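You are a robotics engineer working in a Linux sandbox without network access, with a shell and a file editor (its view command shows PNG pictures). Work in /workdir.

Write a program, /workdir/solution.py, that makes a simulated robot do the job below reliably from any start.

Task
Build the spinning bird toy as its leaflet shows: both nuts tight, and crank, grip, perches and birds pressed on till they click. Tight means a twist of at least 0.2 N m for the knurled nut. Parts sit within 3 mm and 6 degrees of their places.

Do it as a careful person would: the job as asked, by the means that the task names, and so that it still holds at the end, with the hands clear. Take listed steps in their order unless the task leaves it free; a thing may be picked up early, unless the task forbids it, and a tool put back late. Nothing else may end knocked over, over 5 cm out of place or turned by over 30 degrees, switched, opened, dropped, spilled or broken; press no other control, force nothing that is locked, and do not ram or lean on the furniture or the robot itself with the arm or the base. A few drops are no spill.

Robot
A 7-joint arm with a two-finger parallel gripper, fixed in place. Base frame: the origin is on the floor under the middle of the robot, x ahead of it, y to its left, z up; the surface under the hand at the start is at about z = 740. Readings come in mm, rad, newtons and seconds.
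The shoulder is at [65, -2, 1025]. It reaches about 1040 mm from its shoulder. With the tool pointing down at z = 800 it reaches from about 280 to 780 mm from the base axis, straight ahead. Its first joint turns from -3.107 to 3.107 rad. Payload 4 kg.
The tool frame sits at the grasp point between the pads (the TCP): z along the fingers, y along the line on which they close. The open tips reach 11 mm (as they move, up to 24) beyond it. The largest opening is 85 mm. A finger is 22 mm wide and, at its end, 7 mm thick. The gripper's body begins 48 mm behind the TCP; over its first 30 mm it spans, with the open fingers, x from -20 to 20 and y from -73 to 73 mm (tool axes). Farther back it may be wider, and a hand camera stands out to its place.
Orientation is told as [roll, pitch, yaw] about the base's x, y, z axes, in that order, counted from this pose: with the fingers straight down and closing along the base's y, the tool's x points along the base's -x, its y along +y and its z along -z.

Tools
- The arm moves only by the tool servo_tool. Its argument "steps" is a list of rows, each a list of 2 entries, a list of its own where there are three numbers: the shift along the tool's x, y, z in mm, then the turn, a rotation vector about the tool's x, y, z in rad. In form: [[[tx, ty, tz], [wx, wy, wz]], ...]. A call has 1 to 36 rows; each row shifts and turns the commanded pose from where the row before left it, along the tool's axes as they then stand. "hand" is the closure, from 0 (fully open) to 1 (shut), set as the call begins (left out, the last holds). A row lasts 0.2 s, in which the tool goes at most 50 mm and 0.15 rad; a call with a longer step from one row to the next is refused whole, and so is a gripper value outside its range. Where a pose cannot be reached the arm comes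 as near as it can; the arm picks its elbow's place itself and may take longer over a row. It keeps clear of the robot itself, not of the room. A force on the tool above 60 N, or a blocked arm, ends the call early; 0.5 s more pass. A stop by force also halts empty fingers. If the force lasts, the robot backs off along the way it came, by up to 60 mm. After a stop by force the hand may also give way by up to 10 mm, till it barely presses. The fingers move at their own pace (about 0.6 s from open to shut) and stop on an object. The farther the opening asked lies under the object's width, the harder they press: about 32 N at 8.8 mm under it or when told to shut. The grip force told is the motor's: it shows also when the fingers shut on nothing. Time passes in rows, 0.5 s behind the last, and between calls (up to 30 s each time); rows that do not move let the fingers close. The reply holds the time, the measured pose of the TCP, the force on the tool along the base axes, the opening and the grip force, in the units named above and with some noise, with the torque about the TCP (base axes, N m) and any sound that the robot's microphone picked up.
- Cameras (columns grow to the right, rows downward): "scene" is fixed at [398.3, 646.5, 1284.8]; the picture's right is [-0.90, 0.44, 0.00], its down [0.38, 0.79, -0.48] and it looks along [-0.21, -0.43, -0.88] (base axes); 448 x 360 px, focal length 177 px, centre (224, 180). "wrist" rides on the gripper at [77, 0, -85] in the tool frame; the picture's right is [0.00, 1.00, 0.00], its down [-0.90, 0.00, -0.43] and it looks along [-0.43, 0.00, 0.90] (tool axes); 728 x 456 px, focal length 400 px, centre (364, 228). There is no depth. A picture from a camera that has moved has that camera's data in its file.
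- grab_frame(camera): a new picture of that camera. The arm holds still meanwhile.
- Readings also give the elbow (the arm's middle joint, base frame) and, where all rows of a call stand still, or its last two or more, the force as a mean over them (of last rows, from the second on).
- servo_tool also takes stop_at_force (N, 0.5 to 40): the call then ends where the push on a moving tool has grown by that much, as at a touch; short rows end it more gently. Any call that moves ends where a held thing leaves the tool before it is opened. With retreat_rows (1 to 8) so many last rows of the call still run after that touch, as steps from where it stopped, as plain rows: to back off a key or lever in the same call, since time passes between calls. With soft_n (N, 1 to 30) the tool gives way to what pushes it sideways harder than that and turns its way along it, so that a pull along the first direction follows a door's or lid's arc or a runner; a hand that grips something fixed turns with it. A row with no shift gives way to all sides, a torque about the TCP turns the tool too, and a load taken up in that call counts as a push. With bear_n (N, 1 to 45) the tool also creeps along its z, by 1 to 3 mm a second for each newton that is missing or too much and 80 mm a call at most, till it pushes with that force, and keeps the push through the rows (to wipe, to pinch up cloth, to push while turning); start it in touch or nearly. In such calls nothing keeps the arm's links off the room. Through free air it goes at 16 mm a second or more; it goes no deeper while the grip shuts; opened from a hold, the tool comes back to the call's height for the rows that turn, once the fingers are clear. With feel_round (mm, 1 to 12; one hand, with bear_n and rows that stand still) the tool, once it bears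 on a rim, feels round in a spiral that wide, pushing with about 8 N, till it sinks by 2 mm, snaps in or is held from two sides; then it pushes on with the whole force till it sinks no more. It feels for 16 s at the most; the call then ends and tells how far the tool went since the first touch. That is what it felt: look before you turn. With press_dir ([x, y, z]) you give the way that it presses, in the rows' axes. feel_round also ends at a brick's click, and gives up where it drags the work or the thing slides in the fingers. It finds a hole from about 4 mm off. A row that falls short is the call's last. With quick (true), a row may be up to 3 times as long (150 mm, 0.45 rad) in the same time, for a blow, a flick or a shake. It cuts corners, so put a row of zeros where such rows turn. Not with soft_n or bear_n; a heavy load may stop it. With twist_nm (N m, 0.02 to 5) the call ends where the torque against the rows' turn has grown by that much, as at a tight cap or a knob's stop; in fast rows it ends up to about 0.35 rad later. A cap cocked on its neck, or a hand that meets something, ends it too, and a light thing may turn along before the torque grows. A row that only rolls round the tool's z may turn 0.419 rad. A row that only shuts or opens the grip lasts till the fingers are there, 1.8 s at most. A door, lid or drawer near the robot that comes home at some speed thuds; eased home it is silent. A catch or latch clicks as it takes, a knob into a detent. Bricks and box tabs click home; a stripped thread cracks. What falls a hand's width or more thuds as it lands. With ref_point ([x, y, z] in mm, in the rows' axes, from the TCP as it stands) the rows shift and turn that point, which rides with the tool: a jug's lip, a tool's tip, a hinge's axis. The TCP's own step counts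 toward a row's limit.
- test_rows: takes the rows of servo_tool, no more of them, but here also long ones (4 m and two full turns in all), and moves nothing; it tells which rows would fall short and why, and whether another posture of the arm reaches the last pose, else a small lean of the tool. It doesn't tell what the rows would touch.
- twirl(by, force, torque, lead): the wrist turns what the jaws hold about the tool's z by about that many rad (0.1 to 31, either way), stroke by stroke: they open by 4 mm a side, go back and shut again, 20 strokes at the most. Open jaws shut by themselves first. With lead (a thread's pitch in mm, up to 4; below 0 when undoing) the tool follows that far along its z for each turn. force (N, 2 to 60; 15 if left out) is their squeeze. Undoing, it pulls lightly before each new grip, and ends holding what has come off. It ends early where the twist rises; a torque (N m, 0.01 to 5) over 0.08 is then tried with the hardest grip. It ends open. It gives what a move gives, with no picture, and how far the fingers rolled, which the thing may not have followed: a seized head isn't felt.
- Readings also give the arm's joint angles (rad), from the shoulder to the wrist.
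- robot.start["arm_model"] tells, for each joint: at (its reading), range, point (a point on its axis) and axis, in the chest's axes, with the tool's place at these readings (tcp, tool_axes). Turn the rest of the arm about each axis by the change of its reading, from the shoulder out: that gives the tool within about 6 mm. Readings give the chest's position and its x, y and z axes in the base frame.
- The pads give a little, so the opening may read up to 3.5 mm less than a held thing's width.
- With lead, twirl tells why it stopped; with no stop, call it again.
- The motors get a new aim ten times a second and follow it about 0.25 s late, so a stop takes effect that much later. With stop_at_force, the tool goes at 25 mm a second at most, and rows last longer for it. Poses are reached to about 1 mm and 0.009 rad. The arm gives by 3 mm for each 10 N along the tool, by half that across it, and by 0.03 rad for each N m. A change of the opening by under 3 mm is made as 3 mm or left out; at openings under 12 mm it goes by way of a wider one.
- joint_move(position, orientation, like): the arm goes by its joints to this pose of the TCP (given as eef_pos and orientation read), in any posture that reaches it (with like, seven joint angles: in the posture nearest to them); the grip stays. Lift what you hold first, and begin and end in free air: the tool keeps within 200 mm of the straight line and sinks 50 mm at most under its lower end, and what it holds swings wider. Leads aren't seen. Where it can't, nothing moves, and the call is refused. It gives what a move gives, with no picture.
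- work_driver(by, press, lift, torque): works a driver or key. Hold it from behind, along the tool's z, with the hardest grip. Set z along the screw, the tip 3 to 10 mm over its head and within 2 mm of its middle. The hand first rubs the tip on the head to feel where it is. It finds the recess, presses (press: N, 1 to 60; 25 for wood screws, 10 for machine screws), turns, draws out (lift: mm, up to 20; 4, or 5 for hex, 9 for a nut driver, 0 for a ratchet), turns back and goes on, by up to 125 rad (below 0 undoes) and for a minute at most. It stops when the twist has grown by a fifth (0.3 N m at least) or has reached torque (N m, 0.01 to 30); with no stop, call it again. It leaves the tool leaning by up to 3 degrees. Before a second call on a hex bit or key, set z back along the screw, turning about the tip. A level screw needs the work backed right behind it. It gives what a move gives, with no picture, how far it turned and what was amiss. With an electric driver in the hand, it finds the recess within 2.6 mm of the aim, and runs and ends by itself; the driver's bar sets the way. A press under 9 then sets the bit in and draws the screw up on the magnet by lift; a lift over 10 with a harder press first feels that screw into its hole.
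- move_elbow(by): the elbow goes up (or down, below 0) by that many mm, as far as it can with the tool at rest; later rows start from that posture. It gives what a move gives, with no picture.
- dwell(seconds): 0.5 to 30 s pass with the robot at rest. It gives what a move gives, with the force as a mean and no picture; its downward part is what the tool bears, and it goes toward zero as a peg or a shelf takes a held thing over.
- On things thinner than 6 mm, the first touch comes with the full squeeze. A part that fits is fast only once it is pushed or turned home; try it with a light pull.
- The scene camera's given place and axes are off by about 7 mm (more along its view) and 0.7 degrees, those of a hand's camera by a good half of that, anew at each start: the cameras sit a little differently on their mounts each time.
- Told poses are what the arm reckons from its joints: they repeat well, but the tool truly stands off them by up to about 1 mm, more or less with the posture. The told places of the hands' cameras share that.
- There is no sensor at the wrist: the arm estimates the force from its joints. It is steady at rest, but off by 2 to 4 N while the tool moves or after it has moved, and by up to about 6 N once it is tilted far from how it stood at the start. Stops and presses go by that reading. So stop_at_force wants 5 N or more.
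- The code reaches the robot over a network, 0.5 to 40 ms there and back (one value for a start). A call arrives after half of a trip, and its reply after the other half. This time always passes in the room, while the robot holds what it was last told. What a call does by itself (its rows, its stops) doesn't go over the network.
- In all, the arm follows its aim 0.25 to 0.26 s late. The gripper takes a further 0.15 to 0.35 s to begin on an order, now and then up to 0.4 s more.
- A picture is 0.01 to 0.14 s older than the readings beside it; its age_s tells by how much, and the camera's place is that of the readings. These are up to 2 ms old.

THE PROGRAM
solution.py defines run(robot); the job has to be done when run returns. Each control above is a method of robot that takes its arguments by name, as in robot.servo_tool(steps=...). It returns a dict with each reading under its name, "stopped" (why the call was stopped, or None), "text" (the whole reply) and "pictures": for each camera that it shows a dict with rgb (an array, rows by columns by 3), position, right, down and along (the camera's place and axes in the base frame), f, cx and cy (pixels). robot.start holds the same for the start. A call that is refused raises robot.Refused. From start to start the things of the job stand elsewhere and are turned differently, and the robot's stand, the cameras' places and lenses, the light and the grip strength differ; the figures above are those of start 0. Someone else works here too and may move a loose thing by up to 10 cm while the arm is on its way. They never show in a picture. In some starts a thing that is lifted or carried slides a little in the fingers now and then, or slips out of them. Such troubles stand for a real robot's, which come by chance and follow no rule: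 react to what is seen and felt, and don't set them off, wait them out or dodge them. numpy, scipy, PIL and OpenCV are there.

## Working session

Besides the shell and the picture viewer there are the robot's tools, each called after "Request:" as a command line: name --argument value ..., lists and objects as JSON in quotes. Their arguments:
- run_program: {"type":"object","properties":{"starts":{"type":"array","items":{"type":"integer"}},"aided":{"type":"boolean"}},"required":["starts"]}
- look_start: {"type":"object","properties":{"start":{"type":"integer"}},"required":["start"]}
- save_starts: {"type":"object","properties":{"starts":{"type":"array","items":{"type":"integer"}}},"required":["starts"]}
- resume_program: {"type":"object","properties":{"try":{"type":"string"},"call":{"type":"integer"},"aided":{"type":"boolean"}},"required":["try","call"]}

Start 0 reads:
time: 0.0
eef_pos: [215.2, 406.2, 1004.1]
orientation: [0.0, 0.0, 0.002]
ft_force: [0.0, 0.0, 0.0]
torque: [0.0, 0.0, 0.0]
grip_width: 85.0
grip_force: 0.0
joint angles: [1.171, 0.34, -0.045, 1.583, 0.016, 1.22, 1.923]
elbow: [120.1, 127.1, 1422.0]
chest position: [0.1, 0.1, 1024.7]
chest axes: [[1.0, 0.0, 0.0], [0.0, 1.0, 0.0], [0.0, 0.0, 1.0]]
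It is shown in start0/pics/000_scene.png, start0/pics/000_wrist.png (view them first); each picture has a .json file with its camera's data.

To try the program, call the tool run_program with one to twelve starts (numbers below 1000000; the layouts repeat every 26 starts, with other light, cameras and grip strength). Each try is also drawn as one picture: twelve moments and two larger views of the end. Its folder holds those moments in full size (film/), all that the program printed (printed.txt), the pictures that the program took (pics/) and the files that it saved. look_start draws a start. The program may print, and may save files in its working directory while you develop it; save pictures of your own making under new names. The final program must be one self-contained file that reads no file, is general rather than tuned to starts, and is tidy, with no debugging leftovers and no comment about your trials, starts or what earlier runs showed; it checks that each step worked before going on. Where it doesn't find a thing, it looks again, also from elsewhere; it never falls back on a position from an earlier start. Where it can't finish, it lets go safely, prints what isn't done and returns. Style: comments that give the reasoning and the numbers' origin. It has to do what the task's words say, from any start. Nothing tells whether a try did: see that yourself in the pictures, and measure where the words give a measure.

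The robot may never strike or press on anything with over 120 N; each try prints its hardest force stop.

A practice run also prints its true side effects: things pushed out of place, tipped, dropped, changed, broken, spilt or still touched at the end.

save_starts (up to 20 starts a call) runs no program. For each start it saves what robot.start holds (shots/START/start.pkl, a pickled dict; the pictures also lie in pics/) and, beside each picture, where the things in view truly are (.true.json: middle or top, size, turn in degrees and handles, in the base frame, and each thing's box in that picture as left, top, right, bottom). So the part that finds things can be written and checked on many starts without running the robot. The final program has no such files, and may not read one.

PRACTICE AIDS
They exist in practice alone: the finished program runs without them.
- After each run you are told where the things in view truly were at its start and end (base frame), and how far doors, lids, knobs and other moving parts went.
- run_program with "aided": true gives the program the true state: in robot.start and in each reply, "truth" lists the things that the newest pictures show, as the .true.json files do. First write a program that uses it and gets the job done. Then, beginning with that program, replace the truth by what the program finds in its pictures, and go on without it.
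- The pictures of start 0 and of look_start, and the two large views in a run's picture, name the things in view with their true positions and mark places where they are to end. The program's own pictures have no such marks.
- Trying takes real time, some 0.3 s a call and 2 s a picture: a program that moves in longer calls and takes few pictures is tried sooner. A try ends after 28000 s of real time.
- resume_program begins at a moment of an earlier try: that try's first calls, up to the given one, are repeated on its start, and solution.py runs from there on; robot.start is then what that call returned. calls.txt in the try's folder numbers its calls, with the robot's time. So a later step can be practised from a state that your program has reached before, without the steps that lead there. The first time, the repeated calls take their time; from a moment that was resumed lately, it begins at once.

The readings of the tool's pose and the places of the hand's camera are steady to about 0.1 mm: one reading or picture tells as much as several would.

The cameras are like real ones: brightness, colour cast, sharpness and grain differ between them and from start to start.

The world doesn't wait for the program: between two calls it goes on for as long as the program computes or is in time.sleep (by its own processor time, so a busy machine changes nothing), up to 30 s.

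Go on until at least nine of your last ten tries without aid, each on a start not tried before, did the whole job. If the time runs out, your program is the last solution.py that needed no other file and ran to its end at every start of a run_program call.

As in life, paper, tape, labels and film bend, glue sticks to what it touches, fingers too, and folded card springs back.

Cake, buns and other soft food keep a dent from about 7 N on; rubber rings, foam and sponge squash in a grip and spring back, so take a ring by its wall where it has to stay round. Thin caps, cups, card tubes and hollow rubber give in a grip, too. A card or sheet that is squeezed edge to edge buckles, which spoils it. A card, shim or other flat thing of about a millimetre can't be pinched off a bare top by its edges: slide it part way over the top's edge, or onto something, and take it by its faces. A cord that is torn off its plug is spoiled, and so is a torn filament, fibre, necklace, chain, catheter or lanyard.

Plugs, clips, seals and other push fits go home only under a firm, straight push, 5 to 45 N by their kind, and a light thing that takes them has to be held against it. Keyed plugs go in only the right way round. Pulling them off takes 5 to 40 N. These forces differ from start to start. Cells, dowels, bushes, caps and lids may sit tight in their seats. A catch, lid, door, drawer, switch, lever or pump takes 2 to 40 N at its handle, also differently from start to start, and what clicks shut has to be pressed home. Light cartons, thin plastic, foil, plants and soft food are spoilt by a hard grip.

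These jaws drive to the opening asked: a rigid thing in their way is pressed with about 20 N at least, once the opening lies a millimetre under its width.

```bash
cd /workdir; ls -laR . | head -50; cat start0/pics/*.json; nproc; free -g; python3 -c "import cv2, scipy, numpy; print(cv2.__version__, scipy.__version__, numpy.__version__)"; pip list 2>/dev/null
```

```text
.:
total 16
drwxr-xr-x  4 agent agent 4096 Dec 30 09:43 .
drwxr-xr-x 22 root  root  4096 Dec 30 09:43 ..
drwxr-xr-x  2 agent agent 4096 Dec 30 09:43 pics
drwxr-xr-x  3 agent agent 4096 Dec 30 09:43 start0

./pics:
total 8
drwxr-xr-x 2 agent agent 4096 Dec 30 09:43 .
drwxr-xr-x 4 agent agent 4096 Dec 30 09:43 ..

./start0:
total 12
drwxr-xr-x 3 agent agent 4096 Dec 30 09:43 .
drwxr-xr-x 4 agent agent 4096 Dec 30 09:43 ..
drwxr-xr-x 2 agent agent 4096 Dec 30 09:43 pics

./start0/pics:
total 640
drwxr-xr-x 2 agent agent   4096 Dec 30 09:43 .
drwxr-xr-x 3 agent agent   4096 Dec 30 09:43 ..
-rw-r--r-- 1 agent agent    196 Jan  1  1970 000_scene.json
-rw-r--r-- 1 agent agent 256414 Jan  1  1970 000_scene.png
-rw-r--r-- 1 agent agent    194 Jan  1  1970 000_wrist.json
-rw-r--r-- 1 agent agent 377403 Jan  1  1970 000_wrist.png
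{"position": [398.3, 646.5, 1284.8], "right": [-0.8997, 0.4364, 0.0], "down": [0.3834, 0.7904, -0.4777], "along": [-0.2085, -0.4298, -0.8785], "f": 177.3, "cx": 224.0, "cy": 180.0, "age_s": 0.079}{"position": [138.2, 406.3, 1088.3], "right": [-0.0017, 1.0, -0.0007], "down": [0.9023, 0.0018, 0.4311], "along": [0.4311, 0.0001, -0.9023], "f": 399.5, "cx": 364.0, "cy": 228.0, "age_s": 0.034}2
               total        used        free      shared  buff/cache   available
Mem:               3           0           3           0           0           3
Swap:              0           0           0
4.12.0 1.16.1 2.3.5
```

View /workdir/start0/pics/000_scene.png

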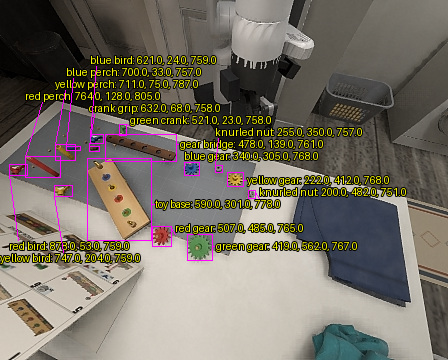

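View /workdir/start0/pics/000_wrist.png

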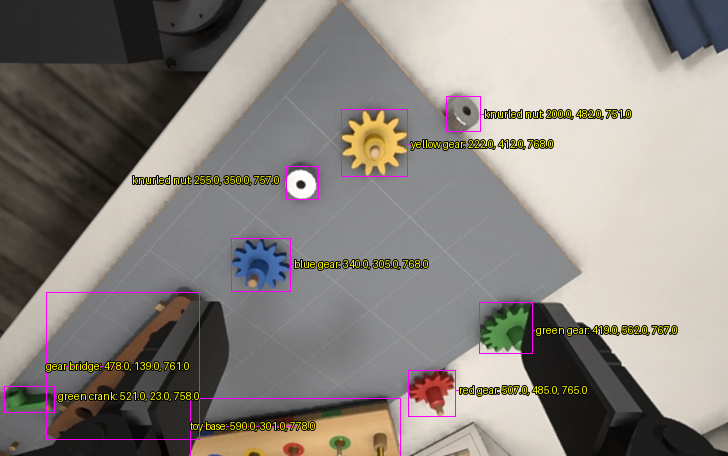

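Request:
save_starts --starts '[0,1,2,3,4,5,6,7,8,9,10,11,12,13,14,15,16,17,18,19]'

```text
shots/0: start.pkl, pics/000_scene.true.json, pics/000_wrist.true.json
shots/1: start.pkl, pics/000_scene.true.json, pics/000_wrist.true.json
shots/2: start.pkl, pics/000_scene.true.json, pics/000_wrist.true.json
shots/3: start.pkl, pics/000_scene.true.json, pics/000_wrist.true.json
shots/4: start.pkl, pics/000_scene.true.json, pics/000_wrist.true.json
shots/5: start.pkl, pics/000_scene.true.json, pics/000_wrist.true.json
shots/6: start.pkl, pics/000_scene.true.json, pics/000_wrist.true.json
shots/7: start.pkl, pics/000_scene.true.json, pics/000_wrist.true.json
shots/8: start.pkl, pics/000_scene.true.json, pics/000_wrist.true.json
shots/9: start.pkl, pics/000_scene.true.json, pics/000_wrist.true.json
shots/10: start.pkl, pics/000_scene.true.json, pics/000_wrist.true.json
shots/11: start.pkl, pics/000_scene.true.json, pics/000_wrist.true.json
shots/12: start.pkl, pics/000_scene.true.json, pics/000_wrist.true.json
shots/13: start.pkl, pics/000_scene.true.json, pics/000_wrist.true.json
shots/14: start.pkl, pics/000_scene.true.json, pics/000_wrist.true.json
shots/15: start.pkl, pics/000_scene.true.json, pics/000_wrist.true.json
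shots/16: start.pkl, pics/000_scene.true.json, pics/000_wrist.true.json
shots/17: start.pkl, pics/000_scene.true.json, pics/000_wrist.true.json
shots/18: start.pkl, pics/000_scene.true.json, pics/000_wrist.true.json
shots/19: start.pkl, pics/000_scene.true.json, pics/000_wrist.true.json
```

Request:
look_start --start 1

```text
time: 0.0
eef_pos: [440.0, -29.3, 1065.6]
orientation: [0.0, -0.002, -0.002]
ft_force: [0.0, 0.0, 0.0]
torque: [0.0, 0.0, 0.0]
grip_width: 85.0
grip_force: 0.0
joint angles: [2.084, -0.733, 1.365, 1.628, 0.719, 1.663, 2.435]
elbow: [205.1, -236.1, 1342.2]
chest position: [0.1, 0.0, 1025.0]
chest axes: [[1.0, 0.0, 0.0], [0.0, 1.0, 0.0], [0.0, 0.0, 1.0]]
pictures: runs/002_start1/pics/000_scene.png, runs/002_start1/pics/000_wrist.png
```

```bash
cd /workdir; cat shots/0/pics/000_scene.true.json; echo; python3 -c "
import pickle
d=pickle.load(open('shots/0/start.pkl','rb'))
for k,v in d.items():
    if k!='pictures': print(k,':',v)
    else:
        for c,p in v.items(): print(c,{a:(b if a!='rgb' else b.shape) for a,b in p.items()})
"; ls shots/0/pics
```

```text
{"time_s": 0.0, "things": [{"name": "toy base", "centre": [590.0, 301.0, 778.0], "size": [286.0, 84.0, 56.0], "yaw": -78.0, "tilt": 0, "foot_top_z": [750.0, 806.0], "box": [87, 158, 151, 240]}, {"name": "green gear", "centre": [419.0, 562.0, 767.0], "size": [71.0, 71.0, 37.0], "yaw": 93.0, "tilt": 15, "foot_top_z": [736.0, 798.0], "box": [187, 234, 212, 260]}, {"name": "red gear", "centre": [507.0, 485.0, 765.0], "size": [55.0, 55.0, 37.0], "yaw": 142.0, "tilt": 16, "foot_top_z": [739.0, 791.0], "box": [152, 226, 171, 246]}, {"name": "yellow gear", "centre": [222.0, 412.0, 768.0], "size": [55.0, 55.0, 37.0], "yaw": 48.0, "tilt": 0, "foot_top_z": [750.0, 787.0], "box": [227, 172, 243, 186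]}, {"name": "blue gear", "centre": [340.0, 305.0, 768.0], "size": [55.0, 55.0, 37.0], "yaw": -156.0, "tilt": 0, "foot_top_z": [750.0, 787.0], "box": [184, 162, 199, 175]}, {"name": "gear bridge", "centre": [478.0, 139.0, 761.0], "size": [282.0, 34.0, 8.0], "yaw": -45.0, "tilt": 0, "foot_top_z": [757.0, 765.0], "box": [105, 134, 176, 161]}, {"name": "knurled nut", "centre": [200.0, 482.0, 751.0], "size": [26.0, 26.0, 14.0], "yaw": 72.0, "tilt": 46, "foot_top_z": [734.0, 768.0], "box": [248, 190, 255, 198]}, {"name": "knurled nut", "centre": [255.0, 350.0, 757.0], "size": [26.0, 26.0, 14.0], "yaw": -168.0, "tilt": 0, "foot_top_z": [750.0, 764.0], "box": [215, 165, 222, 172]}, {"name": "green crank", "centre": [521.0, 23.0, 758.0], "size": [44.0, 18.0, 31.0], "yaw": 95.0, "tilt": 90, "foot_top_z": [748.0, 769.0], "box": [119, 124, 126, 135]}, {"name": "crank grip", "centre": [632.0, 68.0, 758.0], "size": [16.0, 16.0, 24.0], "yaw": 74.0, "tilt": 90, "foot_top_z": [748.0, 768.0], "box": [89, 146, 99, 151]}, {"name": "red perch", "centre": [764.0, 128.0, 805.0], "size": [15.0, 15.0, 110.0], "yaw": -45.0, "tilt": 0, "foot_top_z": [750.0, 860.0], "box": [25, 156, 60, 177]}, {"name": "red bird", "centre": [878.0, 53.0, 759.0], "size": [46.0, 18.0, 32.0], "yaw": -11.0, "tilt": 87, "foot_top_z": [749.0, 769.0], "box": [9, 164, 27, 175]}, {"name": "yellow perch", "centre": [711.0, 75.0, 787.0], "size": [15.0, 15.0, 75.0], "yaw": -45.0, "tilt": 0, "foot_top_z": [750.0, 825.0], "box": [55, 144, 75, 160]}, {"name": "yellow bird", "centre": [747.0, 204.0, 759.0], "size": [46.0, 18.0, 32.0], "yaw": -11.0, "tilt": 87, "foot_top_z": [749.0, 769.0], "box": [54, 185, 72, 196]}, {"name": "blue perch", "centre": [700.0, 33.0, 757.0], "size": [15.0, 15.0, 40.0], "yaw": 65.0, "tilt": 90, "foot_top_z":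 [748.0, 766.0], "box": [66, 146, 80, 150]}, {"name": "blue bird", "centre": [621.0, 24.0, 759.0], "size": [46.0, 18.0, 32.0], "yaw": -36.0, "tilt": 87, "foot_top_z": [749.0, 769.0], "box": [90, 134, 103, 143]}]}
stopped : None
text : time: 0.0
eef_pos: [215.2, 406.2, 1004.1]
orientation: [0.0, 0.0, 0.002]
ft_force: [0.0, 0.0, 0.0]
torque: [0.0, 0.0, 0.0]
grip_width: 85.0
grip_force: 0.0
joint angles: [1.171, 0.34, -0.045, 1.583, 0.016, 1.22, 1.923]
elbow: [120.1, 127.1, 1422.0]
chest position: [0.1, 0.1, 1024.7]
chest axes: [[1.0, 0.0, 0.0], [0.0, 1.0, 0.0], [0.0, 0.0, 1.0]]
time : 0.0
eef_pos : [215.2, 406.2, 1004.1]
orientation : [0.0, 0.0, 0.002]
ft_force : [0.0, 0.0, 0.0]
torque : [0.0, 0.0, 0.0]
grip_width : 85.0
grip_force : 0.0
joint angles : [1.171, 0.34, -0.045, 1.583, 0.016, 1.22, 1.923]
elbow : [120.1, 127.1, 1422.0]
chest position : [0.1, 0.1, 1024.7]
chest axes : [[1.0, 0.0, 0.0], [0.0, 1.0, 0.0], [0.0, 0.0, 1.0]]
scene {'position': array([ 398.3,  646.5, 1284.8]), 'right': array([-0.8997,  0.4364,  0.    ]), 'down': array([ 0.3834,  0.7904, -0.4777]), 'along': array([-0.2085, -0.4298, -0.8785]), 'f': 177.3, 'cx': 224.0, 'cy': 180.0, 'age_s': 0.079, 'rgb': (360, 448, 3)}
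wrist {'position': array([ 138.2,  406.3, 1088.3]), 'right': array([-1.7e-03,  1.0e+00, -7.0e-04]), 'down': array([0.9023, 0.0018, 0.4311]), 'along': array([ 4.311e-01,  1.000e-04, -9.023e-01]), 'f': 399.5, 'cx': 364.0, 'cy': 228.0, 'age_s': 0.034, 'rgb': (456, 728, 3)}
arm_model : {'at': [1.17042, 0.34016, -0.04485, 1.58214, 0.01641, 1.21981, 1.92423], 'range': [[-3.05433, 3.05433], [-2.19911, 2.19911], [-3.05433, 3.05433], [0.03491, 2.53073], [-3.05433, 3.05433], [-2.04204, 2.04204], [-3.05433, 3.05433]], 'point': [[60.0, 0.0, -128.4], [64.9, -2.1, 0.0], [98.2, 60.0, 198.3], [119.6, 126.9, 396.8], [181.2, 312.8, 325.2], [215.3, 406.2, 288.7], [215.2, 406.2, 121.3]], 'axis': [[0.0, 0.0, 1.0], [-0.9209, 0.3898, 0.0], [-0.13, -0.3072, -0.9427], [-0.9365, 0.3504, 0.015], [-0.3242, -0.8812, 0.344], [-0.9386, 0.3451, -0.0005], [-0.0004, 0.0004, 1.0]], 'slides': [False, False, False, False, False, False, False], 'tcp': [215.3, 406.2, -20.8], 'tool_axes': [[-1.0, -0.001, -0.0004], [-0.001, 1.0, -0.0004], [0.0004, -0.0004, -1.0]]}
000_scene.json
000_scene.png
000_scene.true.json
000_wrist.json
000_wrist.png
000_wrist.true.json
```

View /workdir/runs/002_start1/pics/000_scene.png

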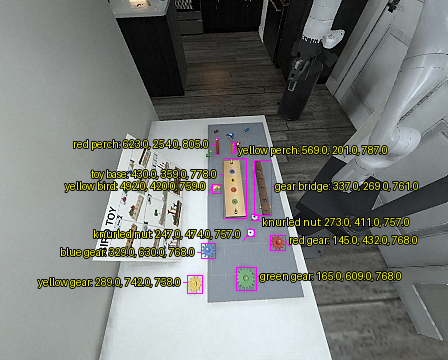

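View /workdir/runs/002_start1/pics/000_wrist.png

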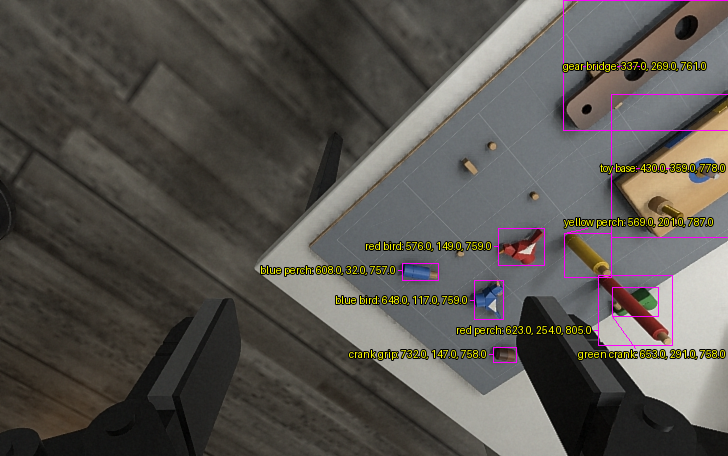

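Request:
save_starts --starts '[20,21,22,23,24,25,26,27,28,29,30,52,78]'

```text
shots/20: start.pkl, pics/000_scene.true.json, pics/000_wrist.true.json
shots/21: start.pkl, pics/000_scene.true.json, pics/000_wrist.true.json
shots/22: start.pkl, pics/000_scene.true.json, pics/000_wrist.true.json
shots/23: start.pkl, pics/000_scene.true.json, pics/000_wrist.true.json
shots/24: start.pkl, pics/000_scene.true.json, pics/000_wrist.true.json
shots/25: start.pkl, pics/000_scene.true.json, pics/000_wrist.true.json
shots/26: start.pkl, pics/000_scene.true.json, pics/000_wrist.true.json
shots/27: start.pkl, pics/000_scene.true.json, pics/000_wrist.true.json
shots/28: start.pkl, pics/000_scene.true.json, pics/000_wrist.true.json
shots/29: start.pkl, pics/000_scene.true.json, pics/000_wrist.true.json
shots/30: start.pkl, pics/000_scene.true.json, pics/000_wrist.true.json
shots/52: start.pkl, pics/000_scene.true.json, pics/000_wrist.true.json
shots/78: start.pkl, pics/000_scene.true.json, pics/000_wrist.true.json
```

```bash
cd /workdir; mkdir -p v; cat > mont.py <<'E'
import pickle,sys,cv2,numpy as np
def load(s): return pickle.load(open(f'shots/{s}/start.pkl','rb'))
if __name__=='__main__':
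    for name,ss in (('a',range(0,9)),('b',range(9,18)),('c',range(18,27))):
        ims=[]
        for s in ss:
            im=load(s)['pictures']['scene']['rgb'][:,:,::-1].copy()
            im=cv2.resize(im,(560,450),interpolation=cv2.INTER_CUBIC)
            cv2.putText(im,str(s),(5,25),0,0.9,(0,255,255),2)
            ims.append(im)
        cv2.imwrite(f'v/scene_{name}.png',np.vstack([np.hstack(ims[i:i+3]) for i in (0,3,6)]))
E
python3 mont.py
```

```text
(no output)
```

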